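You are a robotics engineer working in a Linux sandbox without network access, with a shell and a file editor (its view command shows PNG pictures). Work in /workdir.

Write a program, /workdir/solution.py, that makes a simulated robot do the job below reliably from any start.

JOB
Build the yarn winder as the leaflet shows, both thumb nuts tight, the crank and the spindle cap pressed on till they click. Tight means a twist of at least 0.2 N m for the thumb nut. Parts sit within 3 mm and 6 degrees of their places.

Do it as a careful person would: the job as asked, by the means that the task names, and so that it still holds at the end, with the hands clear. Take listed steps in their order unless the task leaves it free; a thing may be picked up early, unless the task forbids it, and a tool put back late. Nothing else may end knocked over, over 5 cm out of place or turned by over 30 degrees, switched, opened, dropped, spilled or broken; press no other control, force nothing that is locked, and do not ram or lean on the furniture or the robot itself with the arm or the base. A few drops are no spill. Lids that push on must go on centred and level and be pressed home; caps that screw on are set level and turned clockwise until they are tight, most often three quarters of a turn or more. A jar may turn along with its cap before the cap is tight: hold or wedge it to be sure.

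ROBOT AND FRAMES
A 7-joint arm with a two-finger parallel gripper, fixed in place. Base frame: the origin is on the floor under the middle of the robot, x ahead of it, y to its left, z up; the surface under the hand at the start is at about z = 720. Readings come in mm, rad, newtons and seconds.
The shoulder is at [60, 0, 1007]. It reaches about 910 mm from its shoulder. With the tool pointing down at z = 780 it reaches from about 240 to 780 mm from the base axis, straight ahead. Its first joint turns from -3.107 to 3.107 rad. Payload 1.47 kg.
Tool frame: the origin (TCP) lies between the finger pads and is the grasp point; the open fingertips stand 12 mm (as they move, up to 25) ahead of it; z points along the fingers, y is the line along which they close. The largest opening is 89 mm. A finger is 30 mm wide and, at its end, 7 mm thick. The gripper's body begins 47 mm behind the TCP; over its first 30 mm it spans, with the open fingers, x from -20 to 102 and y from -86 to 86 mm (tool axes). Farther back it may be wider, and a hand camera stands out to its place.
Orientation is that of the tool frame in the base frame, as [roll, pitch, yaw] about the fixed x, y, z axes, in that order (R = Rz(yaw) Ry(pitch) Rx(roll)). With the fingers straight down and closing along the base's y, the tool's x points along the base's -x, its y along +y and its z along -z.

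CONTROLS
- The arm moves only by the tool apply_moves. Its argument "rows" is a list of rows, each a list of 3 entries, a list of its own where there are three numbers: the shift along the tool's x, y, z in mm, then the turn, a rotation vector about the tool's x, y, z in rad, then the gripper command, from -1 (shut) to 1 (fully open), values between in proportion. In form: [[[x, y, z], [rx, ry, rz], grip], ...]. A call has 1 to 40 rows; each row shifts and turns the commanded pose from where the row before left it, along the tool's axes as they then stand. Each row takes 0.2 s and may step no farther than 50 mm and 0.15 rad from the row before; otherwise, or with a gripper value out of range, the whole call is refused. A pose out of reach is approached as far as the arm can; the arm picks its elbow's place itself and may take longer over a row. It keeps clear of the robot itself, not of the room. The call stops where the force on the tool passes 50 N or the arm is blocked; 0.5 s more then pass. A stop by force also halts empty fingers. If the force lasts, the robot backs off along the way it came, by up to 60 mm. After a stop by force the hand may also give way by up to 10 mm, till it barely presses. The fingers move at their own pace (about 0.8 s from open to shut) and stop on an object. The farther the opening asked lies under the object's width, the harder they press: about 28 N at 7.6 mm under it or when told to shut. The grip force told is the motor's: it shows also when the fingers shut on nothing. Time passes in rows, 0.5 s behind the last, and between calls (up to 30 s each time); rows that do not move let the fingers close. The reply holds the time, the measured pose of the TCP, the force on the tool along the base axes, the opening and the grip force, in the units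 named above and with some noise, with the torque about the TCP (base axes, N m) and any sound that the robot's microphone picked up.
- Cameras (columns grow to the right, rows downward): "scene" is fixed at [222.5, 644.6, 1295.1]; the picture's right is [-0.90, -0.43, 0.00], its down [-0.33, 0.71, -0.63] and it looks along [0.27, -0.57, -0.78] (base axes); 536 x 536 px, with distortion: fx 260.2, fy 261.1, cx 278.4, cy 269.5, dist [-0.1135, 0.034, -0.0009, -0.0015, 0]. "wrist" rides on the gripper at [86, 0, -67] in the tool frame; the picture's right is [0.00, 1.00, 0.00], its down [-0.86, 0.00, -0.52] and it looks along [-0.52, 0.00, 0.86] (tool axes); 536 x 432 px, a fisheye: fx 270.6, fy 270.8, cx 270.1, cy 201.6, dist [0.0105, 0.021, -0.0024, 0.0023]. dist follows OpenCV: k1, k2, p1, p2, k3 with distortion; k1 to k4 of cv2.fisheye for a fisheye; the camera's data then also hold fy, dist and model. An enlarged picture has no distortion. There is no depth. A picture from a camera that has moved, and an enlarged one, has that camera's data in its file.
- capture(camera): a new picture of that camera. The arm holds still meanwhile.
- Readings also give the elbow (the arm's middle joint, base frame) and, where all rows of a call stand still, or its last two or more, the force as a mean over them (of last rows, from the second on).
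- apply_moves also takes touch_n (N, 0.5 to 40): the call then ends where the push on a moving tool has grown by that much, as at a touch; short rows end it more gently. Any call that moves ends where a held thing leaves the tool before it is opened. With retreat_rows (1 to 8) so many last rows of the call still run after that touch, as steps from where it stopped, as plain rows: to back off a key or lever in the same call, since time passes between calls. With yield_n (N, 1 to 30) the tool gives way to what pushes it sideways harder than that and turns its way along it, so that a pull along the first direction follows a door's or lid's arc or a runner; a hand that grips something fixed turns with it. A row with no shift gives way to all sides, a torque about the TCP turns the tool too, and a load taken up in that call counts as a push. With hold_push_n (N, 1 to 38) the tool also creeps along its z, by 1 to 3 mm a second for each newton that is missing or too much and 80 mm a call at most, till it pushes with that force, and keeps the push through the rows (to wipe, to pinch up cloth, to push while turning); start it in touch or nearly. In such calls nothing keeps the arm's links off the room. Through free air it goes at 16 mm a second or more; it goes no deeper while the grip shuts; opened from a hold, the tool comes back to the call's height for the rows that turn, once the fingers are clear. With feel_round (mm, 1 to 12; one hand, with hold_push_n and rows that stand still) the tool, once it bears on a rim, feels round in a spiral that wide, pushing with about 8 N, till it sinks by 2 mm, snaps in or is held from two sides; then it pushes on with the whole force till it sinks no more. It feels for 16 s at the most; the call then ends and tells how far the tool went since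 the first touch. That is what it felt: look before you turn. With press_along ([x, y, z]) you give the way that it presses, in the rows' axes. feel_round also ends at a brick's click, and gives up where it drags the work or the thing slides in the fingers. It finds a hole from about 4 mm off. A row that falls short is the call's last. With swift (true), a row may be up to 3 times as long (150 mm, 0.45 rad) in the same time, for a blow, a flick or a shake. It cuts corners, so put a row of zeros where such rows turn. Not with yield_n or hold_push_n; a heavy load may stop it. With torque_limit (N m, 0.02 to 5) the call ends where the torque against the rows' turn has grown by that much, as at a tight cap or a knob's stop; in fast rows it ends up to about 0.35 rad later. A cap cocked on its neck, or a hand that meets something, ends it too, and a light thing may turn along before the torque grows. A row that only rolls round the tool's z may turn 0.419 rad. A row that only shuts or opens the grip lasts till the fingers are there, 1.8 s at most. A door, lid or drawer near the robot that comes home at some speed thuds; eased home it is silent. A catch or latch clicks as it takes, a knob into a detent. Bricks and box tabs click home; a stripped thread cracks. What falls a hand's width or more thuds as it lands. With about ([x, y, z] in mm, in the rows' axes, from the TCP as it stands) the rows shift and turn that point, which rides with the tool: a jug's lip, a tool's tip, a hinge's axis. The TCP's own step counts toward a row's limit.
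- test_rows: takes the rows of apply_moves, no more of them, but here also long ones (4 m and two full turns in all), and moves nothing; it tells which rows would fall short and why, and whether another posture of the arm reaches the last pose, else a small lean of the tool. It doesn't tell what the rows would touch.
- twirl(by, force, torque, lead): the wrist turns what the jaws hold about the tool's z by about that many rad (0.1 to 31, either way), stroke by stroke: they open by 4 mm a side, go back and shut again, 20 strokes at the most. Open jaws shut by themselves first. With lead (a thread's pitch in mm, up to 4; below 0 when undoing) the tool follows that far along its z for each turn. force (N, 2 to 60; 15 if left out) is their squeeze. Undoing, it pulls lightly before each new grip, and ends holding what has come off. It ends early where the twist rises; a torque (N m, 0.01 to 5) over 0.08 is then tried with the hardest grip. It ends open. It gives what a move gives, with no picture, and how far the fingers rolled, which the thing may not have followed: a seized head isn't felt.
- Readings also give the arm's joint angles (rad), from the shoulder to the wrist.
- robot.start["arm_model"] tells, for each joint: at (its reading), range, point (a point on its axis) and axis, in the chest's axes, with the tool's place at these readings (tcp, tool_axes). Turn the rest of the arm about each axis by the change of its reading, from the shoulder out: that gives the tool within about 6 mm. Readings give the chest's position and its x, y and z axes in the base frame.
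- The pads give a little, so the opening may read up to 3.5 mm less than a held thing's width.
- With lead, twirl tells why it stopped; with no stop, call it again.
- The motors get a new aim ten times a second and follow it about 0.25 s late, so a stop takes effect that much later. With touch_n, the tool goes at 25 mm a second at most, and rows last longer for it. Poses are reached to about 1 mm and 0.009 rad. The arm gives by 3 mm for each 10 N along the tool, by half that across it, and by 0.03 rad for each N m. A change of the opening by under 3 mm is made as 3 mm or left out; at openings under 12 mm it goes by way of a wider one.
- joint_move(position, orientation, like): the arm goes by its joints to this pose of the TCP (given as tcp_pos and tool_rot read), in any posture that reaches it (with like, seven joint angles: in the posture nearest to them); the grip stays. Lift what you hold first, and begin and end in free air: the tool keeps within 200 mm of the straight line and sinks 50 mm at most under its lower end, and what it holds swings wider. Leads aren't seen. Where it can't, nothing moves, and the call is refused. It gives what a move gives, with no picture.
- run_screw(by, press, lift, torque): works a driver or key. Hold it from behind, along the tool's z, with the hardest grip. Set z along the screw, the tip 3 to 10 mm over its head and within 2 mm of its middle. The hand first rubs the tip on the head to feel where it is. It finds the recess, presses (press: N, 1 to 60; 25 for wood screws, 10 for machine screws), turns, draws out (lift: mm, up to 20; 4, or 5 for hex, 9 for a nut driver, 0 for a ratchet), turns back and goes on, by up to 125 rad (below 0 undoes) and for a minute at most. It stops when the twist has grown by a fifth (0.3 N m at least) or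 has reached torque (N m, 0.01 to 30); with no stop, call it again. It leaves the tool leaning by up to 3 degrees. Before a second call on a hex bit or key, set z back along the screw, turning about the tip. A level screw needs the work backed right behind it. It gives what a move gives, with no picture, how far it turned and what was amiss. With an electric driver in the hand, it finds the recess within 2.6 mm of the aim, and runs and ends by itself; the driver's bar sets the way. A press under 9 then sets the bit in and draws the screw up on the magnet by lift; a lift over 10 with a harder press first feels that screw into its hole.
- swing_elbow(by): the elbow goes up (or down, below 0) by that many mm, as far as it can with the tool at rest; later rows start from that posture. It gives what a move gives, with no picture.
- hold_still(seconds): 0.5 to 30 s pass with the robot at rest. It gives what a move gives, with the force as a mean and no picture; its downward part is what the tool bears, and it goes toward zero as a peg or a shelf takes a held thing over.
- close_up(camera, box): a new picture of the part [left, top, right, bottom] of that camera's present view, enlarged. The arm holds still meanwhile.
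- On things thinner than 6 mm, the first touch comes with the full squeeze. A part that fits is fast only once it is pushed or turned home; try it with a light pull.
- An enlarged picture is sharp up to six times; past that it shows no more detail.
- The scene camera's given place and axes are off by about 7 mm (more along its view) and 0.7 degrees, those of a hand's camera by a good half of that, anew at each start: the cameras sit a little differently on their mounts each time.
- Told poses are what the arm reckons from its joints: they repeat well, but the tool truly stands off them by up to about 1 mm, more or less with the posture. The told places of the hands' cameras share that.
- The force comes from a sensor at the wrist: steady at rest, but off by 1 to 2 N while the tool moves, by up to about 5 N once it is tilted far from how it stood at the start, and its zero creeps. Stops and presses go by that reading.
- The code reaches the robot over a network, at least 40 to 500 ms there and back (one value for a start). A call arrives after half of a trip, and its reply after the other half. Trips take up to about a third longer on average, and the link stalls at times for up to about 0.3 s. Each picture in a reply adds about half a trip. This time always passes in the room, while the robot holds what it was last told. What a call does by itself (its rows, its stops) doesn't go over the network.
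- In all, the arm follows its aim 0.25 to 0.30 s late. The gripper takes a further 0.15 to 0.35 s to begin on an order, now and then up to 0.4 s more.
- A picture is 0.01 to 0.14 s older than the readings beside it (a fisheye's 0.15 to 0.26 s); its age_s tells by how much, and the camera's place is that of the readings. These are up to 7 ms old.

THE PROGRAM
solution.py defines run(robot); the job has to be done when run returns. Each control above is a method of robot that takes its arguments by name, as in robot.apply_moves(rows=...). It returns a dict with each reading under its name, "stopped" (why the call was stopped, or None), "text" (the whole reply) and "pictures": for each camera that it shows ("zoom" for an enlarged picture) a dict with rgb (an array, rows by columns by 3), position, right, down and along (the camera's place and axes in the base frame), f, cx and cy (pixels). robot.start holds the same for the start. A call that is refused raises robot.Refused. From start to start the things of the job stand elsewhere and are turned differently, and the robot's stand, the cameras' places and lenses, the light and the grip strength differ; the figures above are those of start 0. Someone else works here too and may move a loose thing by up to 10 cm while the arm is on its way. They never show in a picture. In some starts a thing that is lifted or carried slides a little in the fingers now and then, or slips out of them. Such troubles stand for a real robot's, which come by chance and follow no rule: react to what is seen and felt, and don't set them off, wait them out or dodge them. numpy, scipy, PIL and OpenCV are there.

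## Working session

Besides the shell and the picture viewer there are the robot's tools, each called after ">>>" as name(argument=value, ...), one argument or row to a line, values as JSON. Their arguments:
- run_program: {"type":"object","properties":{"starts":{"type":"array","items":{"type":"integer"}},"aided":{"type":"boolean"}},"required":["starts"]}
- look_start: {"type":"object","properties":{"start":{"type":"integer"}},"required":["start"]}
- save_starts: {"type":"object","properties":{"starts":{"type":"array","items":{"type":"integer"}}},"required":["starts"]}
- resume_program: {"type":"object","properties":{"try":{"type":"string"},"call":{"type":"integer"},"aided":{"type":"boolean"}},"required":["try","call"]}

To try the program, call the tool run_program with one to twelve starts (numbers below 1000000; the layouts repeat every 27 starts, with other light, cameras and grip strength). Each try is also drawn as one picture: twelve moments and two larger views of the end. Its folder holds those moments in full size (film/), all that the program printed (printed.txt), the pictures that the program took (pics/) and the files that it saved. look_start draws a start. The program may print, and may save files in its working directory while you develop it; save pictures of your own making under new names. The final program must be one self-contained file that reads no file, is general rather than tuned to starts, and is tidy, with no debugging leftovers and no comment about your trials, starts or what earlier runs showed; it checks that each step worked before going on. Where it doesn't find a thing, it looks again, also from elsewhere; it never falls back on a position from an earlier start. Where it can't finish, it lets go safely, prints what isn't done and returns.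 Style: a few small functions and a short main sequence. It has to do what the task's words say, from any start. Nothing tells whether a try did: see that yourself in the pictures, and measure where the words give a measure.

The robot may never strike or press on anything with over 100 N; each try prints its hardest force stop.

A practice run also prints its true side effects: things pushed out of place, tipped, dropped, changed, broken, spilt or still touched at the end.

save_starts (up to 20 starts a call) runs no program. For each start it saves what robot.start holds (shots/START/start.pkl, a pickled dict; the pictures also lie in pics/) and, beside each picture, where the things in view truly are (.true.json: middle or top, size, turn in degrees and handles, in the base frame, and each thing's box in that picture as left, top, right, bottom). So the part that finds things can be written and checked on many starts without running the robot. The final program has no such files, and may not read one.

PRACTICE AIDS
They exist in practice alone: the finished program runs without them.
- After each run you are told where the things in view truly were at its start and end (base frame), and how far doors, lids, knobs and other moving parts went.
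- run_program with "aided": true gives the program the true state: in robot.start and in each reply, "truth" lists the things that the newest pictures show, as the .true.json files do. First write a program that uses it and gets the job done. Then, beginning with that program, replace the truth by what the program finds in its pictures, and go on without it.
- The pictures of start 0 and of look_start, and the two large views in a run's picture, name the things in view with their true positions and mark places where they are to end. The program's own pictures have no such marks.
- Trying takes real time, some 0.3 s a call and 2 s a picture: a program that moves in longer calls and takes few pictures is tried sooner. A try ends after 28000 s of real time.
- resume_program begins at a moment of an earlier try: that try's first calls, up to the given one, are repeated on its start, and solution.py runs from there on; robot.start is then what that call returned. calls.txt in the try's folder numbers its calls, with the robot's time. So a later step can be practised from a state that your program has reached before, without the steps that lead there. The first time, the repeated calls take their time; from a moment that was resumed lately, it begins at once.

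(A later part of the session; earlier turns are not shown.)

```bash
cd /workdir && cat src/i_job.py
```

```text
# ---------------------------------------------------------------- handling parts

SPOTS = np.r_[0, 0, 0.9 * np.exp(1j * np.pi / 3 * np.array([0, 3, 1, 4, 2, 5])), 1.7 * np.exp(5j * np.pi / 6 * np.arange(12))]


def seats(room, part):
    """The poses in which the part may go home; a gear's teeth have to meet its neighbour's gaps."""
    seat = room.base @ part.seat
    mate = {BLUE: RED, SPINDLE: BLUE}.get(part)
    if mate:
        mate_turn = yaw(inv(room.base) @ room.things[mate][1])
        seat = seat @ turn(z=np.pi + (np.pi - mate_turn * mate.turns) / part.turns)
    return [(0, seat @ turn(z=2 * np.pi * k / part.turns)) for k in range(part.turns)]


def spare_places(room, part, attitude):
    """Poses on free stretches of the table, well within reach, as (cost, pose)."""
    taken = ~room.top | (np.maximum(room.relief(room.others(part)), room.clutter) > 1)
    free, reach = distance_to(taken, room.grid.cell), norm(room.grid.places - SHOULDER[:2], axis=2)
    merit = np.minimum(free, 80) - abs(reach - 500) / 8 - norm(room.grid.places - room.base[:2, 3], axis=2) / 20
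    merit[free < 45] -= 100
    places, best = [], merit.max()
    for _ in range(5):
        cell = np.unravel_index(merit.argmax(), merit.shape)
        spot = room.grid.places[cell]
        ways = [shift(*spot - middle(part, way)[0][:2], TABLE) @ way for way in turned(attitude, 24)]
        places += [((best - merit[cell]) / 20, way) for way in ways
                   if middle(part, way)[1] < 100 or free[room.grid.cells(carry(way, skin(part.shape, 4)))].min() > 6]
        merit[norm(room.grid.places - spot, axis=2) < 60] = -np.inf
    return places


def fit_for_flipping(room, part, places):
    """Those places of a lying part from which the hand can stand it up."""
    space, lying = Space(room, room.others(part)), places[0][1]
    flips = sorted(grasps(room, part, part.grips + part.spare_grips, (lying, shift(*lying[:2, 3], TABLE))),
                   key=lambda option: option[0])[:12]
    rated = [(cost + min([more + easiest([(0, pose)], grasp, width, space)[0] for more, width, grasp in flips],
                         default=np.inf), pose) for cost, pose in places]
    return [place for place in rated if place[0] < np.inf]


def choose(arm, room, part, grips, goals):
    """The best plan that the arm can follow, or None."""
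    for plan in plans(room, part, grips, goals) if goals else ():
        over = [shift(z=60) @ plan.pick, plan.pick, shift(z=80) @ plan.pick, shift(z=part.entry + 30) @ plan.place, plan.place]
        if arm.can_follow([pose for a, b in zip([arm.aim, *over], over) for pose in between(a, b, 4)]):
            return plan
    return None


def hover(arm, room, pose):
    """Takes the tool straight over the pose."""
    approach(arm, room, pose)
    arm.line(frame((*pose[:2, 3], arm.aim[2, 3]), pose[:3, :3]))


def reach_down(arm, room, pose):
    hover(arm, room, pose)
    if not arm.line(pose, 1 / 9, touch_n=6) and arm.pose[2, 3] > pose[2, 3] + 2:
        raise Trouble("the hand met something")


def still_there(arm, room, part, pose, within):
    again, support = fit_part([close_look(arm, part, pose)], room, part, pose, 3)
    if support < 0.25 or norm(middle(part, again)[0] - middle(part, pose)[0]) > within:
        raise Trouble("it has moved")
    return again


def take(arm, room, part, plan):
    """Grasps the part, looking at it again on the way down and before closing."""
    planned = room.things[part][1]
    arm.set_fingers(opening_for(plan.width))
    approach(arm, room, plan.pick @ shift(z=-75))
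    pose = still_there(arm, room, part, planned, 5)
    reach_down(arm, room, pose @ inv(planned) @ plan.pick)
    pose = still_there(arm, room, part, pose, 2)
    room.handled.add(part)
    arm.set_fingers(0)
    if not -5 < arm.width - plan.width < 3:
        arm.set_fingers(opening_for(plan.width))
        raise Trouble("the grasp missed")
    del room.things[part]
    held = inv(arm.pose) @ pose
    arm.part, arm.part_width = part, arm.width
    arm.held = shift(y=(inv(plan.pick) @ planned)[1, 3] - held[1, 3]) @ held


def measure_held(arm, room):
    """Fits the part as it sits between the pads, where it may have slid down or swung."""
    part, pads = arm.part, shift(z=15)
    view = close_look(arm, part, shift(z=-4) @ arm.pose @ arm.held, 38)

    def fit(held, search):
        poses = lambda x, view: (arm.pose @ pads @ nudge(x) @ inv(pads) @ held, view.pose)
        sigma = [1.5, 0.3, 1.5, 0.004, 0.03, 0.003 if part.round else 0.01]
        x, support = fit_edges([view], part.shape, poses, sigma, search, room.others())
        return pads @ nudge(x) @ inv(pads) @ held, support

    down = -arm.pose[2, :3] * (1, 0, 1)
    fits = [(*fit(shift(*slide * down) @ arm.held, 4), slide) for slide in (0, 4, 8, 12)]
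    held, support = fit(max(fits, key=lambda entry: entry[1] - entry[2] / 200)[0], 3)
    if support > 0.3:
        arm.held = held


def sighted(arm, room, part, seat):
    """The seat as the camera sees it from here, by the thing that takes the part."""
    host = {CRANK: RED, PLATTER: SPINDLE, CONE: SPINDLE, CAP: SPINDLE}.get(part, "base")
    shape, pose = room.things[host]
    if host != "base":
        pose = frame((room.base @ host.seat)[:3, 3], turn(z=yaw(pose))[:3, :3])
    view = arm.look(carry(seat, (0, 0, part.entry if part is not BRIDGE else 0)), 130)
    others = [*room.others(host), (part.shape, arm.pose @ arm.held)]
    x, support = fit_edges([view], shape, lambda x, view: (shift(*x) @ pose, view.pose), [0.7, 0.7, 0.3], 0, others)
    return shift(*x[:2]) @ seat if support > 0.3 else seat


def let_go(arm, room):
    part, arm.part = arm.part, None
    room.things[part] = part.shape, arm.pose @ arm.held
    arm.set_fingers(arm.width + 15)
    approach(arm, room, arm.aim)


def gap_over(arm, seat):
    return (arm.pose @ arm.held)[2, 3] - seat[2, 3]


def lower(arm, seat, force):
    """Lowers the held part till it bears, at most a little past its seat; it creeps at first."""
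    way = gap_over(arm, seat) + 3
    depths = np.r_[np.arange(1, min(way, 7)), np.arange(7, way, 2.5), way]
    arm.follow([shift(z=-depth) @ arm.aim for depth in depths], touch_n=force)


def set_down(arm, room, place):
    part = arm.part
    approach(arm, room, place @ inv(arm.held))
    measure_held(arm, room)
    hover(arm, room, place @ inv(arm.held))
    lower(arm, place, 4)
    let_go(arm, room)
    room.things[part] = part.shape, place


def move_aside(arm, room, part):
    """Sets the part down in a free place: upright, or else a step nearer to upright."""
    here = room.things[part][1]
    lying = [way for way in fallen(part) if abs(way[2, 2]) < 0.9]
    tipping = [resting(part, turn(y=tilt * DEG)) for tilt in {RED: [30], BLUE: [30], PLATTER: [70]}.get(part, [])]
    for attitude in [UPRIGHT] * (part not in GUIDES) + tipping + lying:
        places = spare_places(room, part, attitude)
        if abs(attitude[2, 2]) < 0.2 and places:
            places = fit_for_flipping(room, part, places)
        plan = choose(arm, room, part, part.grips + part.spare_grips, places)
        if plan:
            take(arm, room, part, plan)
            return set_down(arm, room, plan.place @ inv(plan.pick) @ here)
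    raise Trouble("there is no way to grasp it")


def rock(arm, seat, angle):
    """Turns the held gear to and fro under a light push, so that its teeth find the gaps."""
    angles = np.r_[np.linspace(0, angle, 6), np.linspace(angle, -angle, 12)]
    arm.push(3, [seat @ turn(z=swing) @ inv(seat) @ arm.aim for swing in angles])


def slide_on(arm, room, seat):
    """Takes the held part down to its seat, or a nut to the start of its thread.

    Where it stands up on something, it is lifted a little and tried at spots round about.
    """
    part, level, lowest, tries = arm.part, arm.part.entry, arm.part.entry, 0
    enough = 7.5 if part in NUTS else 4 if part in (CRANK, CAP) else 2
    while tries < len(SPOTS):
        arm.settle(shift(SPOTS[tries].real, SPOTS[tries].imag, level + 3) @ seat @ inv(arm.held))
        lower(arm, seat, 7)
        if gap_over(arm, seat) > enough:
            if part in (BLUE, SPINDLE) and 5 < gap_over(arm, seat) < 12:
                rock(arm, seat, np.pi / part.turns)
            elif tries % 7 == 2:
                arm.push(10, feel_round=3)
            elif tries % 7 == 1:
                measure_held(arm, room)
        tries += 1
        if norm((inv(seat) @ arm.pose @ arm.held)[:2, 3]) < 6:
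            if gap_over(arm, seat) < enough:
                return
            level, tries = gap_over(arm, seat), 1 if gap_over(arm, seat) < lowest - 3 else tries
            lowest = min(lowest, level)
    raise Trouble("it does not go on")


def put_on(arm, room, part, plan):
    seat = plan.place @ inv(plan.pick) @ room.things[part][1]
    take(arm, room, part, plan)
    approach(arm, room, shift(z=part.entry + 12) @ seat @ inv(arm.held))
    measure_held(arm, room)
    reach_down(arm, room, shift(z=part.entry + 12) @ seat @ inv(arm.held))
    seat, arm.clicked = sighted(arm, room, part, seat), False
    slide_on(arm, room, seat)
    if part in (CRANK, CAP) and not arm.clicked:
        arm.push(19)
    height = max(gap_over(arm, seat), 0) if part in NUTS else 0
    let_go(arm, room)
    room.things[part] = part.shape, shift(z=height) @ seat


# ---------------------------------------------------------------- fastening

def nut_grasp(seat, heading, lean):
    """The fingers round a nut, with their lowest corners 4 mm over the bridge."""
    return tool(carry(seat, (0, 0, 10)), heading, lean) @ shift(z=6 - 16 * np.tan(abs(lean)) - fingertip(26))


def nut_stroke(room, part, seat):
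    """A long clockwise sweep of the hand round the nut that meets nothing, as poses."""
    space, sweeps = Space(room, room.others(part, BRIDGE)), []
    for lean in (0, -10, 10, -15, 15):
        poses = [nut_grasp(seat, bearing(seat[:3, 3]) + swing, lean * DEG) for swing in np.arange(2.8, -2.8, -0.1)]
        risks = [space.risk(limb_at(pose, 36, 26)) if awkwardness(pose) < np.inf else np.inf for pose in poses]
        for first, count in product(range(len(poses)), range(6, 25)):
            if first + count <= len(poses):
                cost = 40 / count + max(risks[first:first + count]) + abs(lean) / 10 + abs(first + count / 2 - 28) / 100
                sweeps.append((cost, poses[first:first + count]))
    cost, sweep = min(sweeps, key=lambda entry: entry[0])
    if cost == np.inf:
        raise Trouble("there is no room to turn it")
    return sweep


def wind_back(arm, sweep):
    """Opens the fingers round the nut, goes back to the start of the sweep and shuts them."""
    nearest = np.argmin([abs(wrap(heading_of(pose) - heading_of(arm.aim))) for pose in sweep])
    arm.set_fingers(36)
    arm.follow(sweep[nearest::-1])
    arm.set_fingers(0)
    if not 22 < arm.width < 29:
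        raise Trouble("it is not on its post")


def peak_twist(arm, sweep):
    """Turns the nut in small steps till it takes 0.3 N m; gives the highest twist read."""
    arm.note(arm.robot.hold_still(seconds=1))
    zero, peak = arm.reply["wrist_torque"][2], 0.0
    for count, pose in enumerate(pose for a, b in zip(sweep, sweep[1:9]) for pose in between(a, b, 0.4)):
        arm.follow([pose])
        peak = max(peak, arm.reply["wrist_torque"][2] - zero)
        if peak >= 0.3 or count > 6 and peak < 0.06:
            break
    return peak


def screw_down(arm, room, part):
    sweep = nut_stroke(room, part, frame((*room.things[part][1][:2, 3], TABLE + part.seat[2, 3])))
    sinking, peaks = [shift(z=-0.8 * k / len(sweep)) @ pose for k, pose in enumerate(sweep)], []
    arm.set_fingers(36)
    reach_down(arm, room, sweep[len(sweep) // 2])
    for _ in range(700 // len(sweep)):
        wind_back(arm, sweep)
        if not arm.follow(sinking, torque_limit=0.17):
            wind_back(arm, sweep)
            peaks.append(peak_twist(arm, sweep))
            if max(peaks) > 0.27 or sum(peak > 0.22 for peak in peaks) > 2:
                arm.set_fingers(36)
                room.things[part] = part.shape, frame((*room.things[part][1][:2, 3], TABLE + part.seat[2, 3]))
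                return
    raise Trouble("it does not come tight")


def press_home(arm, room, part):
    """Presses on the part's top with the shut fingers till it clicks."""
    top = carry(room.things[part][1], (0, 0, 14 if part is CRANK else 18))
    arm.set_fingers(0)
    pose = tool(top + (fingertip(0) + 5) * Z, yaw(room.base) + np.pi / 2)
    reach_down(arm, room, pose)
    arm.line(shift(z=-12) @ pose, 1 / 16, touch_n=4)
    for force in (20, 28, 36):
        if not arm.clicked:
            arm.push(force)
    if not arm.clicked:
        raise Trouble("it does not click")


# ---------------------------------------------------------------- the job

def height_on_seat(room, part):
    """How far the part stands over its seat, if it is in line with it and rightly turned."""
    miss = inv(room.base @ part.seat) @ room.things[part][1]
    askew = abs(wrap(yaw(miss), 2 * np.pi / part.turns)) if part.turns < 3 else 0
    return miss[2, 3] if norm(miss[:2, 3]) < 2.7 and miss[2, 2] > 0.99 and askew < 5 * DEG else np.inf


def make_safe(arm, room):
    """Puts down whatever the hand holds, and lifts the hand clear."""
    part = arm.part
    try:
        arm.check_hold()
        if part:
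            attitude = max(fallen(part), key=lambda way: way[2, :3] @ (arm.pose @ arm.held)[2, :3])
            places = spare_places(room, part, shift(z=4) @ attitude)
            pose = easiest(places, inv(arm.held), round(arm.part_width), Space(room, room.others()))[1]
            set_down(arm, room, shift(z=-4) @ (places[0][1] if pose is None else pose @ arm.held))
    except Slipped:
        arm.part = None
        room.things[part] = part.shape, shift(*(arm.pose @ arm.held)[:2, 3], TABLE)
    arm.set_fingers(max(arm.opening, arm.width + 8))
    approach(arm, room, shift(z=30) @ arm.aim)


def fit_on(arm, room, part):
    """Looks where the part is and takes it a stage on, till it is seen to be home and is fast."""
    tight, troubles = False, []
    for _ in range(12):
        try:
            locate(arm, room, part)
            height = height_on_seat(room, part)
            if part in NUTS and height < 8.5 and not (tight and height < 3):
                screw_down(arm, room, part)
                tight = True
            elif part in (CRANK, CAP) and height < 6 and not arm.clicked:
                press_home(arm, room, part)
            elif -6 < height < 3:
                return
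            elif plan := choose(arm, room, part, part.grips, seats(room, part)):
                put_on(arm, room, part, plan)
            else:
                move_aside(arm, room, part)
        except (Trouble, arm.robot.Refused) as trouble:
            print(f"{part.name}: {trouble}")
            troubles.append(str(trouble))
            make_safe(arm, room)
            if troubles.count(str(trouble)) > 3:
                break
    raise Trouble(f"the {part.name} could not be fitted")


def run(robot):
    arm, room, left = Arm(robot), None, list(STEPS)
    try:
        room = survey(arm)
        while left:
            fit_on(arm, room, left[0])
            left.pop(0)
    except (Trouble, robot.Refused) as trouble:
        print(f"Stopped: {trouble}. Not done: {', '.join(part.name for part in left)}.")
    if room:
        make_safe(arm, room)
        approach(arm, room, shift(z=80) @ arm.aim)
    if not left:
        print("The yarn winder is built.")
```

```bash
cd /workdir && cat z_dev.py build.sh brief.py show.sh lg.sh tmp/ed.py dev.py; ls runs | tail -8; ls runs/023*
```

```text
# ==== development hooks (not part of the final program)
import pickle as _pk, sys as _sys
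np.set_printoptions(precision=2, suppress=True, linewidth=200)
_log = open("log.txt", "w") if __name__ != "solution_check" else None
_n = [0]
def L(*a): print(*a, file=_log, flush=True)
def _d(P): return "(%.1f %.1f %.1f h%.1f l%.1f)" % (*P[:3, 3], heading_of(P) / DEG, np.arcsin(np.clip(P[2, 0], -1, 1)) / DEG)
_KNOWN = {'stopped','text','clock','tcp_pos','tool_rot','ft_force','wrist_torque','grip_width','gripper_force','joint angles','elbow','chest position','chest axes','truth','pictures','scene','wrist','arm_model'}
class _Robot:
    def __init__(s, r): s._r = r; s.start = r.start; s.Refused = r.Refused; s.k = 0
    def __getattr__(s, name):
        def call(**kw):
            rep = getattr(s._r, name)(**kw); s.k += 1
            who = [f.f_code.co_name for f in (_sys._getframe(i) for i in range(1, 6))]
            who = [w for w in who if w not in ("follow", "line", "set_fingers", "push", "call", "<lambda>", "w", "rest")][:2]
            if name == "test_rows": L("  #%d test" % s.k, rep["text"][:200])
            elif "tcp_pos" in rep and (name != "hold_still" or kw["seconds"] > .5):
                P = frame(rep["tcp_pos"], Rotation.from_euler("xyz", rep["tool_rot"]).as_matrix())
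                L("  #%d" % s.k, "<".join(who), name[:5], len(kw.get("rows", "")), {k: v for k, v in kw.items() if k not in ("rows", "position", "orientation", "like")} or "", "t%.0f" % rep["clock"], _d(P), "F", rep["ft_force"], "T", rep["wrist_torque"], "w", rep["grip_width"], rep["stopped"] or "",
                  {k: v for k, v in rep.items() if k not in _KNOWN and not k.startswith(("joints", "hardest", "mean force"))} or "", ("q", np.round(rep["joint angles"], 1).tolist(), round(rep["elbow"][2])) if "approach" in who else "")

            return rep
        return call
_fit = fit_edges
_fits = []
def fit_edges(views, shape, poses, sigma, search, others=()):
    x, sup = _fit(views, shape, poses, sigma, search, others)
    if _sys._getframe(2).f_code.co_name in ("<genexpr>", "<listcomp>") or _sys._getframe(1).f_code.co_name == "fit" and search == 4: return x, sup
    _n[0] += 1; name = next((p.name for p in STEPS if p.shape is shape), "base"); who = _sys._getframe(2).f_code.co_name
    L("  fit%d" % _n[0], who, name, np.array(x) * np.where(np.array(sigma) < .2, 1e3, 1) * (np.array(sigma) > 0), "sup %.2f" % sup, "" if who == "calibrate" else poses(x, views[-1])[0][:3, 3])
    v = views[-1]; pose, cam = poses(x, v); im = v.rgb[:, :, ::-1].copy()
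    for u in outline(v, shape, pose, cam, others)[1]: cv2.circle(im, (int(u[0] * 16), int(u[1] * 16)), 14, (0, 255, 0), -1, cv2.LINE_AA, 4)
    cv2.putText(im, "%d %s %s %.2f" % (_n[0], who, name, sup), (4, 24), 0, .8, (255, 255, 255), 2)
    cv2.imwrite("fit%03d.jpg" % _n[0], im)
    return x, sup
def _wrapf(name, show):
    f = globals()[name]
    def w(*a, **k):
        r = f(*a, **k); show(r, *a); return r
    globals()[name] = w
def _cv(v): return dict(rgb=v.rgb, told=v.told, pose=v.pose, focal=v.focal, centre=v.centre, dist=v.dist, fisheye=v.fisheye, tool=v.cover[0][1] if v.cover else None, width=float(v.cover[0][0][-3].low[1] * 2) if v.cover else None)
_views = []
_look = Arm.look
def _look2(self, *a):
    v = _look(self, *a); c = _cv(v); c["call"] = self.robot.k; c["who"] = _sys._getframe(1).f_code.co_name; del c["rgb"]; _views.append(c); return v
Arm.look = _look2
_wrapf("choose", lambda r, arm, room, part, *a: L("PLAN", part.name, r and ("%.1f" % r.cost, r.width, _d(r.pick), _d(r.place))))
_wrapf("take_stock", lambda r, room, *a: L("STOCK", {getattr(k, "name", k): np.round(v[1][:2, 3]).tolist() for k, v in room.things.items()}))
_wrapf("calibrate", lambda r, arm, *a: L("CAL", step_of(r[0]) * [1, 1, 1, 1, 1, 1 / DEG], step_of(arm.mount) * [1, 1, 1, 1e3, 1e3, 1e3]))
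_wrapf("peak_twist", lambda r, *a: L("PEAK %.2f" % r))
_wrapf("nut_stroke", lambda r, *a: L("SWEEP", len(r), _d(r[0]), _d(r[-1])))
_wrapf("height_on_seat", lambda r, room, part: L("AT", part.name, "%.1f" % r, (inv(room.base) @ room.things[part][1])[:3, 3], "tilt %.0f" % (np.arccos(np.clip(room.things[part][1][2, 2], -1, 1)) / DEG)))
_wrapf("lower", lambda r, arm, seat, f: L("GAP", arm.part.name, (inv(seat) @ arm.pose @ arm.held)[:3, 3]))
_wrapf("identify", lambda r, arm, room, part, g: L("IDENT", part.name, g[:3, 3], r[0] is not None and (r[0][:3, 3], r[0][2, 2]), r[1]))
_mh = measure_held
def measure_held(arm, room):
    h = arm.held; _mh(arm, room); L("HELD", arm.part.name, step_of(shift(z=-15) @ arm.held @ inv(h) @ shift(z=15)) * [1, 1, 1, 1e3, 1e3, 1e3])
_run = run
def run(robot):
    try: _run(_Robot(robot))
    finally: _pk.dump(_views, open("views.pkl", "wb"))
#!/bin/bash
cd /workdir
if [ "$1" = final ]; then cat src/[a-y]_*.py > solution.py; else cat src/[a-y]_*.py z_dev.py > solution.py; fi
python3 -m py_compile solution.py && python3 -m pyflakes solution.py 2>/dev/null; wc -l solution.py
import sys, glob, re
for run in sys.argv[1:]:
  for d in sorted(glob.glob(f'/workdir/runs/{run}*')):
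    out = []; 
    for l in open(d + '/log.txt'):
        l = l.replace('thumb nut', 'nut')
        if l.startswith('PLAN'):
            m = re.match(r"PLAN (.*?) (None|\('([\d.]+)'.*l(-?\d+)\.\d\).*l(-?\d+)\.\d\).*)", l)
            nm = m.group(1).split()[0] if 'nut' in l or 'guide' in l or 'gear' in m.group(1).split()[-1] else m.group(1).split()[-1]
            out.append(f"|{nm}:-" if m.group(2) == 'None' else f"|{nm} c{float(m.group(3)):.0f}" + (f" l{m.group(4)}/{m.group(5)}" if int(m.group(4)) or int(m.group(5)) else ''))
        elif l.startswith('GAP'): out.append('g%.0f' % float(l.strip().rstrip(']').split()[-1].lstrip('[')))
        elif l.startswith('PEAK'): out.append('P' + l.split()[1][1:])
        elif l.startswith('IDENT'): out.append('ID' + l.split()[-1][1:4])
        elif l.startswith('AT') and ' inf ' not in l: out.append('=' + re.search(r' (-?\d+\.\d) \[', l).group(1))
        elif l.startswith('HELD'):
            v = [float(x) for x in re.findall(r'-?\d+\.\d*', l)]
            if (v[0]**2 + v[2]**2) ** .5 > 3: out.append('s%.0f' % (v[0]**2 + v[2]**2) ** .5)
        else:
            if 'feel_round' in l: out.append('FR')
            if 'rock' in l: out.append('ROCK')
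            if "'heard'" in l: out.append(re.search(r"'heard': '([^']*)", l).group(1).upper())
            if 'left the tool' in l: out.append('SLIP')
            if 'leant' in l: out.append('LEANT')
            if 'press_home' in l and 'hold_push' in l: out.append('PH')
            if 'untangle joint' in l: out.append('UT')
            if 'fell short' in l or 'blocked' in l or 'force passed' in l: out.append('SHORT#' + l.split()[0][1:])
    print(d.split('/')[-1], ' '.join(out))
#!/bin/bash
# show.sh run from-pattern [lines] [width]
sed -n "/$2/,\$p" /workdir/runs/$1*/log.txt | grep -v " test " | sed -E "s/; the commanded pose[^{]*//; s/, 'stopped in row[^}]*\}//; s/\{'stopped in row[^}]*\}//; s/\('q', .*//; s/ apply / /; s/'press_along': \[[^]]*\]//; s/the force on the tool changed by as much as was asked/TOUCH/; s/ T \[[^]]*\]//" | head -${3:-40} | cut -c1-${4:-170}
#!/bin/bash
# lg.sh run pattern before after
sed -E "s/; the commanded pose.*//; s/\{'stopped in row[^}]*\}//; s/\('q', //; s/ apply / /; s/the force on the tool changed by as much as was asked/TOUCH/; s/fit_resting/rest/" /workdir/runs/$1*/log.txt | grep -v " test " | grep -E -B${3:-0} -A${4:-0} "$2" | cut -c1-${5:-190}
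def sub(f, a, b):
    f='/workdir/src/'+f+('' if f.endswith('.py') else '.py'); s = open(f).read(); assert s.count(a) == 1, (f, s.count(a), a); open(f, 'w').write(s.replace(a, b))
def swap(f, name, new):
    """replace a top-level def/class"""
    import re
    f='/workdir/src/'+f+('' if f.endswith('.py') else '.py'); s = open(f).read(); m = re.search(r'^(def|class) %s\b.*?(?=^\S|\Z)' % name, s, re.S | re.M); assert m, name
    tail = m.group(0)[len(m.group(0).rstrip('\n')):]
    open(f, 'w').write(s[:m.start()] + new.strip('\n') + tail + s[m.end():])
"""offline helpers: exec the sources"""
import glob, json, pickle, sys, time
for _f in sorted(glob.glob('/workdir/src/[a-y]_*.py')): exec(compile(open(_f).read(), _f, 'exec'))
np.set_printoptions(precision=2, suppress=True, linewidth=160)
def pic(run, n):
    f = glob.glob(f'/workdir/runs/{run}*/pics/{n:03d}_*.json')[0]
    c = {k: (np.array(v) if isinstance(v, list) else v) for k, v in json.load(open(f)).items()}
    c['rgb'] = cv2.imread(f[:-4]+'png')[:, :, ::-1].copy(); return c
def draw(view, shape, pose, s=1, img=None, col=(0,255,0), others=()):
    im = cv2.resize(view.rgb[:, :, ::-1], None, fx=s, fy=s, interpolation=cv2.INTER_CUBIC) if img is None else img
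    for u in outline(view, shape, pose, view.pose, others)[1]:
        cv2.circle(im, (int(((u[0]+.5)*s-.5)*16), int(((u[1]+.5)*s-.5)*16)), 14, col, -1, cv2.LINE_AA, 4)
    return im
def sheet(ims, cols, size, out='/workdir/tmp/a.png'):
    o = []
    for a in ims:
        h, w = a.shape[:2]; s = size/max(h, w); a = cv2.resize(a, (int(w*s), int(h*s)), interpolation=cv2.INTER_AREA)
        b = np.zeros((size, size, 3), np.uint8); b[:a.shape[0], :a.shape[1]] = a; o.append(b)
    while len(o) % cols: o.append(o[0]*0)
    cv2.imwrite(out, np.vstack([np.hstack(o[i:i+cols]) for i in range(0, len(o), cols)]))
def fit_dims(views, make, D, pose, sigma, search=3, rounds=(3,2,1.5,1,.7,.5,.5)):
    """coordinate-wise dims fit by numeric derivative of edge points (same count assumed)"""
    keys = list(D); d = np.array([D[k] for k in keys], float); d0=d.copy()
    pose, sup = fit_pose(views, make(D), pose, sigma, search)
    errs=[np.zeros(3) for v in views]
    for mm in rounds:
        A=[];b=[];W=[]; n=len(d)+6+3*len(views)
        for i,v in enumerate(views):
            def px(z, keep=None):
                P=shift(*(errs[i]+z[len(d)+6+3*i:][:3]))@pose@nudge(z[len(d):len(d)+6]); sh=make(dict(zip(keys,d+z[:len(d)])))
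                p,t=joined([q.edges(carry(inv(P),v.pose[:3,3])) for q in sh]); return carry(P,p),carry(P,p+.1*t),sh,P
            w,w2,sh,P=px(np.zeros(n)); u=v.project(w); N=unit(v.project(w2)-u)[:,::-1]*(-1,1)
            k=v.shows(u)&in_sight(w,v.pose[:3,3],[(sh,P)]); sc=v.focal[0]/np.median(norm(w-v.pose[:3,3],axis=1))
            o,wt=nearest_edges(v,u[k],N[k],max(2,mm*sc)); J=np.zeros((k.sum(),n))
            for j in list(range(len(d)+6))+list(range(len(d)+6+3*i,len(d)+9+3*i)):
                for e in (1e-4,-1e-4):
                    q=px(np.eye(n)[j]*e)[0]
                    if len(q)==len(w): J[:,j]=((v.project(q)-u)*N).sum(1)[k]/e; break
            A.append(J/sc);b.append(o/sc);W.append(wt)
        A=np.vstack(A);b=np.concatenate(b);W=np.concatenate(W); pr=np.r_[[1.5]*len(d),np.maximum(sigma,1e-6),[.1]*3*len(views)]; z=np.zeros(n)
        cur=np.r_[d-d0,np.zeros(6),np.concatenate(errs)]
        for it in range(6):
            w=W/(1+((b-A@z)/max(.15,mm/2*.7**it))**2)**2/.3**2
            z=np.linalg.solve(A.T*w@A+np.diag(1/pr**2),A.T*w@b-cur/pr**2)
        d=d+z[:len(d)]; pose=pose@nudge(z[len(d):len(d)+6]); errs=[e+z[len(d)+6+3*i:][:3] for i,e in enumerate(errs)]
    return dict(zip(keys,d.round(2).tolist())), pose
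def load_survey(run):
    S = pickle.load(open(glob.glob(f'/workdir/runs/{run}/survey.pkl')[0], 'rb'))
    V = [View(s['pic'], cover=[(hand_shape(89, 12), s['tool'])]) for s in S[1:]]
    return S[0]['base'], View(S[0]['pic']), V[0::2], V[1::2]
def truth(start):
    T = {}
    for s in (start % 27, start % 27 + 27):
        for f in glob.glob(f'/workdir/shots/{s}/pics/*.true.json'):
            got = {}
            for t in json.load(open(f))['things']: got.setdefault(t['name'], []).append(t)
            for k, v in got.items():
                if len(v) > len(T.get(k, [])): T[k] = v
    return T
def room_pic(room):
    H = np.maximum(room.relief(room.others()), room.clutter)
    im = cv2.applyColorMap(np.clip(np.sqrt(H)*15, 0, 255).astype(np.uint8), cv2.COLORMAP_TURBO); im[~room.top] //= 3
    for n, o in room.walls: im[room.grid.places @ n[:2] < o] = 200
    return im[::-1, ::-1].copy()
def desc(P): return '(%.0f %.0f %.0f h%.0f l%.0f)' % (*P[:3,3], heading_of(P)/DEG, np.arcsin(P[2,0])/DEG)
def load_views(run):
    d = glob.glob(f'/workdir/runs/{run}*')[0]; out = []
    files = sorted(f for f in glob.glob(d + '/pics/*.json') if not f.endswith('true.json'))
    meta = pickle.load(open(d + '/views.pkl', 'rb')); files = files[len(files) - len(meta):]
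    for c, f in zip(meta, files):
        p = {k: (np.array(v) if isinstance(v, list) else v) for k, v in json.load(open(f)).items()}
        p['rgb'] = cv2.imread(f[:-4] + 'png')[:, :, ::-1].copy()
        w = round(c['width']); v = View(p, cover=[(hand_shape(w, round(fingertip(w))), c['tool'])]); v.pose = c['pose']; v.call, v.who, v.tool, v.width = c['call'], c['who'], c['tool'], w
        assert norm(v.told - c['told']) < 0.5, (f, v.told, c['told'])
        out.append(v)
    return out
022_start1
022_start2
023_start4
023_start5
023_start6
023_start7
023_start8
023_start9
runs/023_start4:
calls.txt
film
film.png
fit001.jpg
fit002.jpg
fit003.jpg
fit004.jpg
fit005.jpg
fit006.jpg
fit007.jpg
fit008.jpg
fit009.jpg
fit010.jpg
fit011.jpg
fit012.jpg
fit013.jpg
fit014.jpg
fit015.jpg
fit016.jpg
fit017.jpg
fit018.jpg
fit019.jpg
fit020.jpg
fit021.jpg
fit022.jpg
fit023.jpg
fit024.jpg
fit025.jpg
fit026.jpg
fit027.jpg
fit028.jpg
fit029.jpg
fit030.jpg
fit031.jpg
fit032.jpg
fit033.jpg
fit034.jpg
fit035.jpg
fit036.jpg
fit037.jpg
fit038.jpg
fit039.jpg
fit040.jpg
fit041.jpg
fit042.jpg
fit043.jpg
fit044.jpg
fit045.jpg
fit046.jpg
fit047.jpg
fit048.jpg
fit049.jpg
fit050.jpg
fit051.jpg
fit052.jpg
fit053.jpg
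fit054.jpg
fit055.jpg
fit056.jpg
fit057.jpg
fit058.jpg
fit059.jpg
fit060.jpg
fit061.jpg
fit062.jpg
fit063.jpg
fit064.jpg
fit065.jpg
fit066.jpg
fit067.jpg
fit068.jpg
fit069.jpg
fit070.jpg
fit071.jpg
fit072.jpg
fit073.jpg
fit074.jpg
fit075.jpg
fit076.jpg
fit077.jpg
fit078.jpg
fit079.jpg
fit080.jpg
fit081.jpg
fit082.jpg
fit083.jpg
fit084.jpg
fit085.jpg
fit086.jpg
fit087.jpg
fit088.jpg
fit089.jpg
fit090.jpg
fit091.jpg
fit092.jpg
fit093.jpg
fit094.jpg
fit095.jpg
fit096.jpg
fit097.jpg
fit098.jpg
fit099.jpg
fit100.jpg
fit101.jpg
fit102.jpg
fit103.jpg
fit104.jpg
log.txt
pics
printed.txt
solution.py
views.pkl

runs/023_start5:
calls.txt
film
film.png
fit001.jpg
fit002.jpg
fit003.jpg
fit004.jpg
fit005.jpg
fit006.jpg
fit007.jpg
fit008.jpg
fit009.jpg
fit010.jpg
fit011.jpg
fit012.jpg
fit013.jpg
fit014.jpg
fit015.jpg
fit016.jpg
fit017.jpg
fit018.jpg
fit019.jpg
fit020.jpg
fit021.jpg
fit022.jpg
fit023.jpg
fit024.jpg
fit025.jpg
fit026.jpg
fit027.jpg
fit028.jpg
fit029.jpg
fit030.jpg
fit031.jpg
fit032.jpg
fit033.jpg
fit034.jpg
fit035.jpg
fit036.jpg
fit037.jpg
fit038.jpg
fit039.jpg
fit040.jpg
fit041.jpg
fit042.jpg
fit043.jpg
fit044.jpg
fit045.jpg
fit046.jpg
fit047.jpg
fit048.jpg
fit049.jpg
fit050.jpg
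fit051.jpg
fit052.jpg
fit053.jpg
fit054.jpg
fit055.jpg
fit056.jpg
fit057.jpg
fit058.jpg
fit059.jpg
fit060.jpg
fit061.jpg
fit062.jpg
fit063.jpg
fit064.jpg
fit065.jpg
fit066.jpg
fit067.jpg
fit068.jpg
fit069.jpg
fit070.jpg
fit071.jpg
fit072.jpg
fit073.jpg
fit074.jpg
fit075.jpg
fit076.jpg
fit077.jpg
fit078.jpg
fit079.jpg
fit080.jpg
fit081.jpg
fit082.jpg
fit083.jpg
fit084.jpg
fit085.jpg
fit086.jpg
fit087.jpg
fit088.jpg
fit089.jpg
fit090.jpg
fit091.jpg
fit092.jpg
fit093.jpg
fit094.jpg
fit095.jpg
fit096.jpg
fit097.jpg
fit098.jpg
fit099.jpg
fit100.jpg
fit101.jpg
log.txt
pics
printed.txt
solution.py
views.pkl

runs/023_start6:
calls.txt
film
film.png
fit001.jpg
fit002.jpg
fit003.jpg
fit004.jpg
fit005.jpg
fit006.jpg
fit007.jpg
fit008.jpg
fit009.jpg
fit010.jpg
fit011.jpg
fit012.jpg
fit013.jpg
fit014.jpg
fit015.jpg
fit016.jpg
fit017.jpg
fit018.jpg
fit019.jpg
fit020.jpg
fit021.jpg
fit022.jpg
fit023.jpg
fit024.jpg
fit025.jpg
fit026.jpg
fit027.jpg
fit028.jpg
fit029.jpg
fit030.jpg
fit031.jpg
fit032.jpg
fit033.jpg
fit034.jpg
fit035.jpg
fit036.jpg
fit037.jpg
fit038.jpg
fit039.jpg
fit040.jpg
fit041.jpg
fit042.jpg
fit043.jpg
fit044.jpg
fit045.jpg
fit046.jpg
fit047.jpg
fit048.jpg
fit049.jpg
fit050.jpg
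fit051.jpg
fit052.jpg
fit053.jpg
fit054.jpg
fit055.jpg
fit056.jpg
fit057.jpg
fit058.jpg
fit059.jpg
fit060.jpg
fit061.jpg
fit062.jpg
fit063.jpg
fit064.jpg
fit065.jpg
fit066.jpg
fit067.jpg
fit068.jpg
fit069.jpg
fit070.jpg
fit071.jpg
fit072.jpg
fit073.jpg
fit074.jpg
fit075.jpg
fit076.jpg
fit077.jpg
fit078.jpg
fit079.jpg
fit080.jpg
fit081.jpg
fit082.jpg
fit083.jpg
fit084.jpg
fit085.jpg
fit086.jpg
fit087.jpg
fit088.jpg
fit089.jpg
fit090.jpg
fit091.jpg
log.txt
pics
printed.txt
solution.py
views.pkl

runs/023_start7:
calls.txt
film
film.png
fit001.jpg
fit002.jpg
fit003.jpg
fit004.jpg
fit005.jpg
fit006.jpg
fit007.jpg
fit008.jpg
fit009.jpg
fit010.jpg
fit011.jpg
fit012.jpg
fit013.jpg
fit014.jpg
fit015.jpg
fit016.jpg
fit017.jpg
fit018.jpg
fit019.jpg
fit020.jpg
fit021.jpg
fit022.jpg
fit023.jpg
fit024.jpg
fit025.jpg
fit026.jpg
fit027.jpg
fit028.jpg
fit029.jpg
fit030.jpg
fit031.jpg
fit032.jpg
fit033.jpg
fit034.jpg
fit035.jpg
fit036.jpg
fit037.jpg
fit038.jpg
fit039.jpg
fit040.jpg
fit041.jpg
fit042.jpg
fit043.jpg
fit044.jpg
fit045.jpg
fit046.jpg
fit047.jpg
fit048.jpg
fit049.jpg
fit050.jpg
fit051.jpg
fit052.jpg
fit053.jpg
fit054.jpg
fit055.jpg
fit056.jpg
fit057.jpg
fit058.jpg
fit059.jpg
fit060.jpg
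fit061.jpg
fit062.jpg
fit063.jpg
fit064.jpg
fit065.jpg
fit066.jpg
fit067.jpg
fit068.jpg
fit069.jpg
fit070.jpg
fit071.jpg
fit072.jpg
fit073.jpg
fit074.jpg
fit075.jpg
fit076.jpg
fit077.jpg
fit078.jpg
fit079.jpg
fit080.jpg
fit081.jpg
fit082.jpg
fit083.jpg
fit084.jpg
fit085.jpg
fit086.jpg
fit087.jpg
fit088.jpg
fit089.jpg
fit090.jpg
fit091.jpg
fit092.jpg
fit093.jpg
fit094.jpg
fit095.jpg
fit096.jpg
fit097.jpg
fit098.jpg
fit099.jpg
fit100.jpg
fit101.jpg
fit102.jpg
fit103.jpg
log.txt
pics
printed.txt
solution.py
views.pkl

runs/023_start8:
calls.txt
film
film.png
fit001.jpg
fit002.jpg
fit003.jpg
fit004.jpg
fit005.jpg
fit006.jpg
fit007.jpg
fit008.jpg
fit009.jpg
fit010.jpg
fit011.jpg
fit012.jpg
fit013.jpg
fit014.jpg
fit015.jpg
fit016.jpg
fit017.jpg
fit018.jpg
fit019.jpg
fit020.jpg
fit021.jpg
fit022.jpg
fit023.jpg
fit024.jpg
fit025.jpg
fit026.jpg
fit027.jpg
fit028.jpg
fit029.jpg
fit030.jpg
fit031.jpg
fit032.jpg
fit033.jpg
fit034.jpg
fit035.jpg
fit036.jpg
fit037.jpg
fit038.jpg
fit039.jpg
fit040.jpg
fit041.jpg
fit042.jpg
fit043.jpg
fit044.jpg
fit045.jpg
fit046.jpg
fit047.jpg
fit048.jpg
fit049.jpg
fit050.jpg
fit051.jpg
fit052.jpg
fit053.jpg
fit054.jpg
fit055.jpg
fit056.jpg
fit057.jpg
fit058.jpg
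fit059.jpg
fit060.jpg
fit061.jpg
fit062.jpg
fit063.jpg
fit064.jpg
fit065.jpg
fit066.jpg
fit067.jpg
fit068.jpg
fit069.jpg
fit070.jpg
fit071.jpg
fit072.jpg
fit073.jpg
fit074.jpg
fit075.jpg
fit076.jpg
fit077.jpg
fit078.jpg
fit079.jpg
fit080.jpg
fit081.jpg
fit082.jpg
fit083.jpg
fit084.jpg
fit085.jpg
fit086.jpg
fit087.jpg
fit088.jpg
fit089.jpg
fit090.jpg
fit091.jpg
fit092.jpg
fit093.jpg
log.txt
pics
printed.txt
solution.py
views.pkl

runs/023_start9:
calls.txt
film
film.png
fit001.jpg
fit002.jpg
fit003.jpg
fit004.jpg
fit005.jpg
fit006.jpg
fit007.jpg
fit008.jpg
fit009.jpg
fit010.jpg
fit011.jpg
fit012.jpg
fit013.jpg
fit014.jpg
fit015.jpg
fit016.jpg
fit017.jpg
fit018.jpg
fit019.jpg
fit020.jpg
fit021.jpg
fit022.jpg
fit023.jpg
fit024.jpg
fit025.jpg
fit026.jpg
fit027.jpg
fit028.jpg
fit029.jpg
fit030.jpg
fit031.jpg
fit032.jpg
fit033.jpg
fit034.jpg
fit035.jpg
fit036.jpg
fit037.jpg
fit038.jpg
fit039.jpg
fit040.jpg
fit041.jpg
fit042.jpg
fit043.jpg
fit044.jpg
fit045.jpg
fit046.jpg
fit047.jpg
fit048.jpg
fit049.jpg
fit050.jpg
fit051.jpg
fit052.jpg
fit053.jpg
fit054.jpg
fit055.jpg
fit056.jpg
fit057.jpg
fit058.jpg
fit059.jpg
fit060.jpg
fit061.jpg
fit062.jpg
fit063.jpg
fit064.jpg
fit065.jpg
fit066.jpg
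fit067.jpg
fit068.jpg
fit069.jpg
fit070.jpg
fit071.jpg
fit072.jpg
fit073.jpg
fit074.jpg
fit075.jpg
fit076.jpg
fit077.jpg
fit078.jpg
fit079.jpg
fit080.jpg
fit081.jpg
fit082.jpg
fit083.jpg
fit084.jpg
fit085.jpg
fit086.jpg
fit087.jpg
fit088.jpg
fit089.jpg
fit090.jpg
fit091.jpg
fit092.jpg
fit093.jpg
fit094.jpg
fit095.jpg
fit096.jpg
fit097.jpg
fit098.jpg
fit099.jpg
log.txt
pics
printed.txt
solution.py
views.pkl
```

```bash
cd /workdir && cat tmp/t3.py tmp/t5.py tmp/t6.py; python3 brief.py 023
```

```text
exec(open('/workdir/dev.py').read())
import re
def room_of(run):
    V = load_views(run); wide = [v for v in V if v.who == 'overview' and v.fisheye][:3]
    m = V[-1].pose; mount = inv(V[-1].told) @ V[-1].pose
    for v in wide: v.pose = v.told @ mount
    l = [x for x in open(glob.glob(f'/workdir/runs/{run}*/log.txt')[0]) if x.startswith('CAL')][-1]
    b = np.array(re.findall(r'-?\d+\.?\d*', l)[:6], float)
    room = Room(shift(*b[:3]) @ turn(z=b[5]*DEG))
    return room, wide, V
if __name__ == '__main__':
  for run in sys.argv[1:]:
    room, wide, V = room_of(run)
    scan = Scan(wide, room.grid); room.measure(scan)
    for _, pose in islice(likeliest(room, scan, GUIDE_STAND, turned(UPRIGHT, 60)), 1):
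        room.note(GUIDES[0], pose @ GUIDE_SOCKETS[GUIDES[0]]); room.note(GUIDES[1], pose @ GUIDE_SOCKETS[GUIDES[1]])
    print(run)
    for part in (RED, BLUE, PLATTER, CONE, SPINDLE, BRIDGE, CRANK, *NUTS, CAP):
        c = list(islice(likeliest(room, scan, part.shape, all_turns(part, laid_out(part))), 3))
        print('  ', part.name, [('%.2f' % s, p[:2, 3].round().tolist()) for s, p in c])
        if c: room.note(part, c[0][1])
    sheet([v.rgb[:, :, ::-1] for v in wide], 3, 536)
exec(open('/workdir/tmp/t3.py').read().split("if __name__")[0])
def fits_of(run):
    """list of (call number, who, part name, support, pos) for logged fits"""
    out = []; call = 0
    for l in open(glob.glob(f'/workdir/runs/{run}*/log.txt')[0]):
        m = re.match(r'  #(\d+)', l)
        if m: call = int(m.group(1))
        m = re.match(r'  fit(\d+) (\w+) (.*?) \[.*sup ([\d.]+) \[(.*)\]', l)
        if m: out.append((call, m.group(2), m.group(3), float(m.group(4)), np.array(m.group(5).split(), float)))
    return out
def seated(run, part):
    room, wide, V = room_of(run); res = []
    seat = room.base @ part.seat
    for call, who, name, sup, pos in fits_of(run):
        if who == 'best_fit' and name == part.name and norm(pos - seat[:3, 3]) < 3.5 and sup > .3:
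            vs = [v for v in V if v.call <= call + 2 and v.who == 'close_look'][-2:]
            res = [(vs, frame(pos, seat[:3, :3]))]
    return room, res
if __name__ == '__main__':
    which = sys.argv[1]
    M = {'crank': (CRANK, lambda D: (Rod([(0, D['R']), (D['H'], D['R'])]), Box((-D['w'], D['w']), (-D['L'], -10), (D['z0'], D['t'])),
        Rod([(8, D['k0']), (D['k1'], D['r']), (D['k2'], D['r']), (D['k3'], D['rt'])], y=-D['y']), Mark(circle(D['b'], D['H']))),
        dict(R=12, H=14, w=7, L=56, z0=0, t=8, k0=5, k1=12, r=8, k2=36, k3=40, rt=5, y=49.5, b=5.2), [1,1,1,.01,.01,.05]),
     'cap': (CAP, lambda D: (Rod([(0, D['R']), (D['H'], D['R'])]),), dict(R=11, H=14), [1,1,1,0,0,0]),
     'nut': (NUTS[0], lambda D: (Rod([(0, 8), (6, 8), (D['z0'], D['R']), (D['z1'], D['R']), (14, D['r'])]), Mark(circle(D['b'], 14))), dict(z0=6.1, R=12.8, z1=13.3, r=12.1, b=3.2), [1,1,1,0,0,0]),
     'platter': (PLATTER, lambda D: (Rod([(0, D['R']), (D['t'], D['R']), (D['t']+.01, D['r']), (D['H'], D['r'])]), Mark(circle(D['b'], D['H']))), dict(R=40, t=6, r=24, H=18, b=5.3), [1,1,.1,0,0,0]),
    }
    part, make, D, sig = M[which]; R = []
    for run in ['022_start1', '022_start2', '023_start5', '023_start6', '023_start7', '023_start8', '023_start9']:
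        room, res = seated(run, part)
        for vs, pose in res:
            if which == 'platter': pose[2, 3] = room.base[2, 3] + 68.5
            d, P = fit_dims(vs, make, D, pose, sig); R.append(list(d.values())); print(run, d, (inv(room.base @ part.seat) @ P)[:3, 3])
    print(dict(zip(D, np.median(R, 0).round(2).tolist())))
exec(open("/workdir/tmp/t5.py").read().split("\nif __name__")[0])
RUNS = ['022_start1', '022_start2', '023_start4', '023_start5', '023_start6', '023_start7', '023_start8', '023_start9']
def on_table(run, part):
    room, wide, V = room_of(run); F = fits_of(run); res = []
    for i, (call, who, name, sup, pos) in enumerate(F):
        if who == 'still_there' and name == part.name and F[i-1][1] == 'still_there' and F[i-2][1] == 'best_fit' and abs(pos[2] - 720 - 8 * (part in GUIDES)) < 1:
            vs = [v for v in V if v.call <= call + 2 and v.who == 'close_look'][-3:]
            P = shift(*pos[:2], room.base[2, 3] - .3 * 0 + 8 * (part in GUIDES))
            if part.turns <= 2: P = max((fit_part(vs, room, part, P @ turn(z=a), 2) for a in np.arange(0, 6.28 / part.turns, .2)), key=lambda f: f[1])[0]; P[2, 3] = room.base[2, 3] + 8 * (part in GUIDES)
            res.append((vs, P))
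    return room, res
def eye(D):
    p, t = circle(D['e'], 0, count=24); return p[:, ::-1] + (0, 0, D['E']), t[:, ::-1]
G = lambda D: (Rod([(24.01-8, D['R']), (D['h1'], D['R']), (D['h2'], D['r'])]), Wire(D['s'], stroke((0, 0, 49), (0, 0, D['E'] - 10), 24)), Wire(D['w'], eye(D)))
M = {'crank': (CRANK, lambda D: (Rod([(D['h0'], D['R']), (D['H'], D['R'])]), Box((-D['w'], D['w']), (-D['L'], -10), (D['z0'], D['t'])),
        Rod([(8, 5), (D['k1'], D['r']), (D['k2'], D['r']), (D['k3'], D['rt'])], y=-D['y']), Mark(circle(D['b'], D['H']))),
        dict(h0=0, R=12, H=14, w=7, L=57, z0=0, t=8, k1=12, r=8, k2=36, k3=40, rt=5, y=49, b=5.2), [1,1,.05,0,0,.05]),
     'cap': (CAP, lambda D: (Rod([(D['z0'], D['R']), (D['H'], D['R'])]),), dict(z0=0, R=11, H=14), [1,1,.05,0,0,0]),
     'nut': (NUTS[0], lambda D: (Rod([(0, 8), (6, 8), (D['z0'], D['R']), (D['z1'], D['R']), (D['H'], D['r'])]), Mark(circle(D['b'], D['H']))), dict(z0=6.1, R=13, z1=13, r=12.1, H=14, b=3.2), [1,1,.05,0,0,0]),
     'platter': (PLATTER, lambda D: (Rod([(D['z0'], D['R']), (D['t'], D['R']), (D['t']+.01, D['r']), (D['H'], D['r'])]), Mark(circle(D['b'], D['H']))), dict(z0=0, R=40, t=5, r=24, H=18, b=5.3), [1,1,.05,0,0,0]),
     'cone': (CONE, lambda D: (Rod([(D['z0'], D['R']), (D['h'], D['r']), (D['H'], D['r2'])]), Mark(circle(D['b'], D['H']))), dict(z0=0, R=23.5, h=81, r=13.5, H=82, r2=12.5, b=5.3), [1,1,.05,0,0,0]),
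     'short': (GUIDES[1], G, dict(R=8, h1=46, h2=48, r=6, s=1.75, e=7.5, w=2.5, E=77), [1,1,.05,.01,.01,.05]),
     'tall': (GUIDES[0], G, dict(R=8, h1=46, h2=48, r=6, s=1.75, e=7.5, w=2.5, E=122), [1,1,.05,.01,.01,.05]),
}
for which in sys.argv[1:]:
    part, make, D, sig = M[which]; R = []
    for run in RUNS:
        room, res = on_table(run, part)
        for vs, pose in res:
            try: d, P = fit_dims(vs, make, D, pose, sig); R.append(list(d.values()))
            except Exception as e: print(run, 'fail', e)
    print(which, len(R), {k: '%.2f(%.2f)' % (m, s) for k, m, s in zip(D, np.median(R, 0), np.std(R, 0))})
023_start4 |red c2 g-0 =-0.1 |blue c4 g0 =0.0 |spindle c2 g-0 =0.3 |bridge c8 g1 =0.3 |left c6 g6 =6.0 P.27 P.37 =-0.2 |right c6 g7 =5.3 SLIP P.29 =-0.2 |crank:- |crank:- |crank c24 l4/4 g-0 |crank:- |crank c22 l62/-30 g-0 |crank c4 g11 g11 g11 FR UT ID.23 ID.17 ID.32 ID.21 UT ID.17 ID.31 ID.31 ID.21 UT ID.21 ID.21 ID.21 ID.28 ID.18 UT ID.26 ID.20 ID.53 |crank c5 l-3/-0 UT ID.21 ID.20 ID.26
023_start5 |red c2 g0 =0.4 |blue c4 |blue c4 g0 =0.0 |spindle c2 g0 =-0.5 |bridge c7 g0 =0.1 |left c4 g7 =6.0 P.25 P.29 =0.0 |right c7 g6 =5.9 P.30 =-0.1 UT ID.52 |crank:- |crank:- |crank c36 l2/2 g-0 |crank:- |crank c22 l62/-30 g1 |crank c4 g2 UT ID.60 =2.0 SNAP PH =0.2 |platter c16 l40/40 LEANT SHORT#635 LEANT g-1 UT =-1.1 |cone c2 g-0 =-0.3 |cap c5 g2 SNAP =0.5 |tall c3 g-1 =-0.2 |short c3 g13 g13 g14 FR =-0.6
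023_start6 |red c3 g-0 =-0.1 |blue c4 g-0 =0.0 |spindle c2 g0 =-0.8 |bridge c8 g0 =0.1 |left c4 g6 =5.7 P.01 P.31 =-0.8 |right c6 g5 =5.4 P.04 P.31 =-0.4 |crank:- |crank:- |crank c26 l-4/-4 g0 |crank:- |crank c22 l52/-40 g-1 |crank c4 g1 SNAP =0.4 |platter c21 l40/40 s3 g-2 =-1.6 |cone c4 l10/10 g81 g83 g-1 =-0.7 |cap c4 g3 SNAP =-0.0 |tall c2 g-1 =-0.8 |short c2 g14 g15 g15 FR =-0.2
023_start7 |red c3 g0 =-0.3 |blue c5 g-0 =-0.2 |spindle c2 g1 =-0.3 |bridge c8 g17 g0 =0.3 |left c4 g6 =5.8 P.25 P.25 P.26 =-0.7 UT ID.23 ID.23 ID.72 |right c6 g7 =5.6 P.09 SLIP P.28 =0.1 |crank:- |crank:- |crank c24 l4/4 g-0 |crank:- |crank c22 l62/-30 g-1 |crank c4 g2 UT ID.15 ID.59 =1.6 SNAP PH =0.0 |platter c17 l40/40 s4 g-2 =-0.8 |cone c4 l20/20 g82 g82 g-1 =-0.4 |cap c6 g3 SNAP =0.9 |tall c2 g-1 =0.1 |short c3 s4 g12 g12 g9 FR =-0.4
023_start8 |red c3 g-0 =-0.4 |blue c4 g1 =-0.0 |spindle c2 g1 =0.1 |bridge c7 g0 =0.0 |left c4 g7 =6.4 P.22 P.27 P.32 =-0.2 |right c6 |right c6 g7 =6.1 P.01 P.00 P.01 P.19 P.22 P.29 =0.1 |crank:- |crank:- |crank c24 l4/4 s3 g1 |crank:- |crank c22 l62/-30 g-1 |crank c4 g2 SNAP =0.9 |platter c16 l40/40 g-0 =-0.8 |cone c3 l10/10 g0 =-0.1 |cap c5 g9 g8 g8 FR g1 SNAP =0.6 |tall c3 g-1 =0.1 |short c2 g1 =0.5
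023_start9 |red c3 |red c3 g0 =0.1 |blue c4 g-1 =-0.7 UT ID.40 |spindle c6 l30/30 g-1 =-1.1 |bridge c8 g0 =0.3 |left c4 g5 =5.2 P.26 P.31 =-0.6 |right c6 g6 =5.7 P.04 P.31 =-0.6 |crank:- |crank:- |crank c24 l-4/-4 g-0 |crank:- |crank c22 l52/-40 g-0 |crank c4 g11 g11 g11 FR =1.5 SNAP PH =-0.1 |platter c16 l40/40 g-2 =-1.3 |cone c6 l-10/-10 g82 g82 g-1 =-0.7 |cap c4 s3 g7 g7 g7 FR g7 g7 g7 g7 g7 g7 g8 FR g8 g8 g0 SNAP =0.4 |tall c2 g-1 =-1.1 |short c2 s4 g13 g13 g13 FR =-0.7
```

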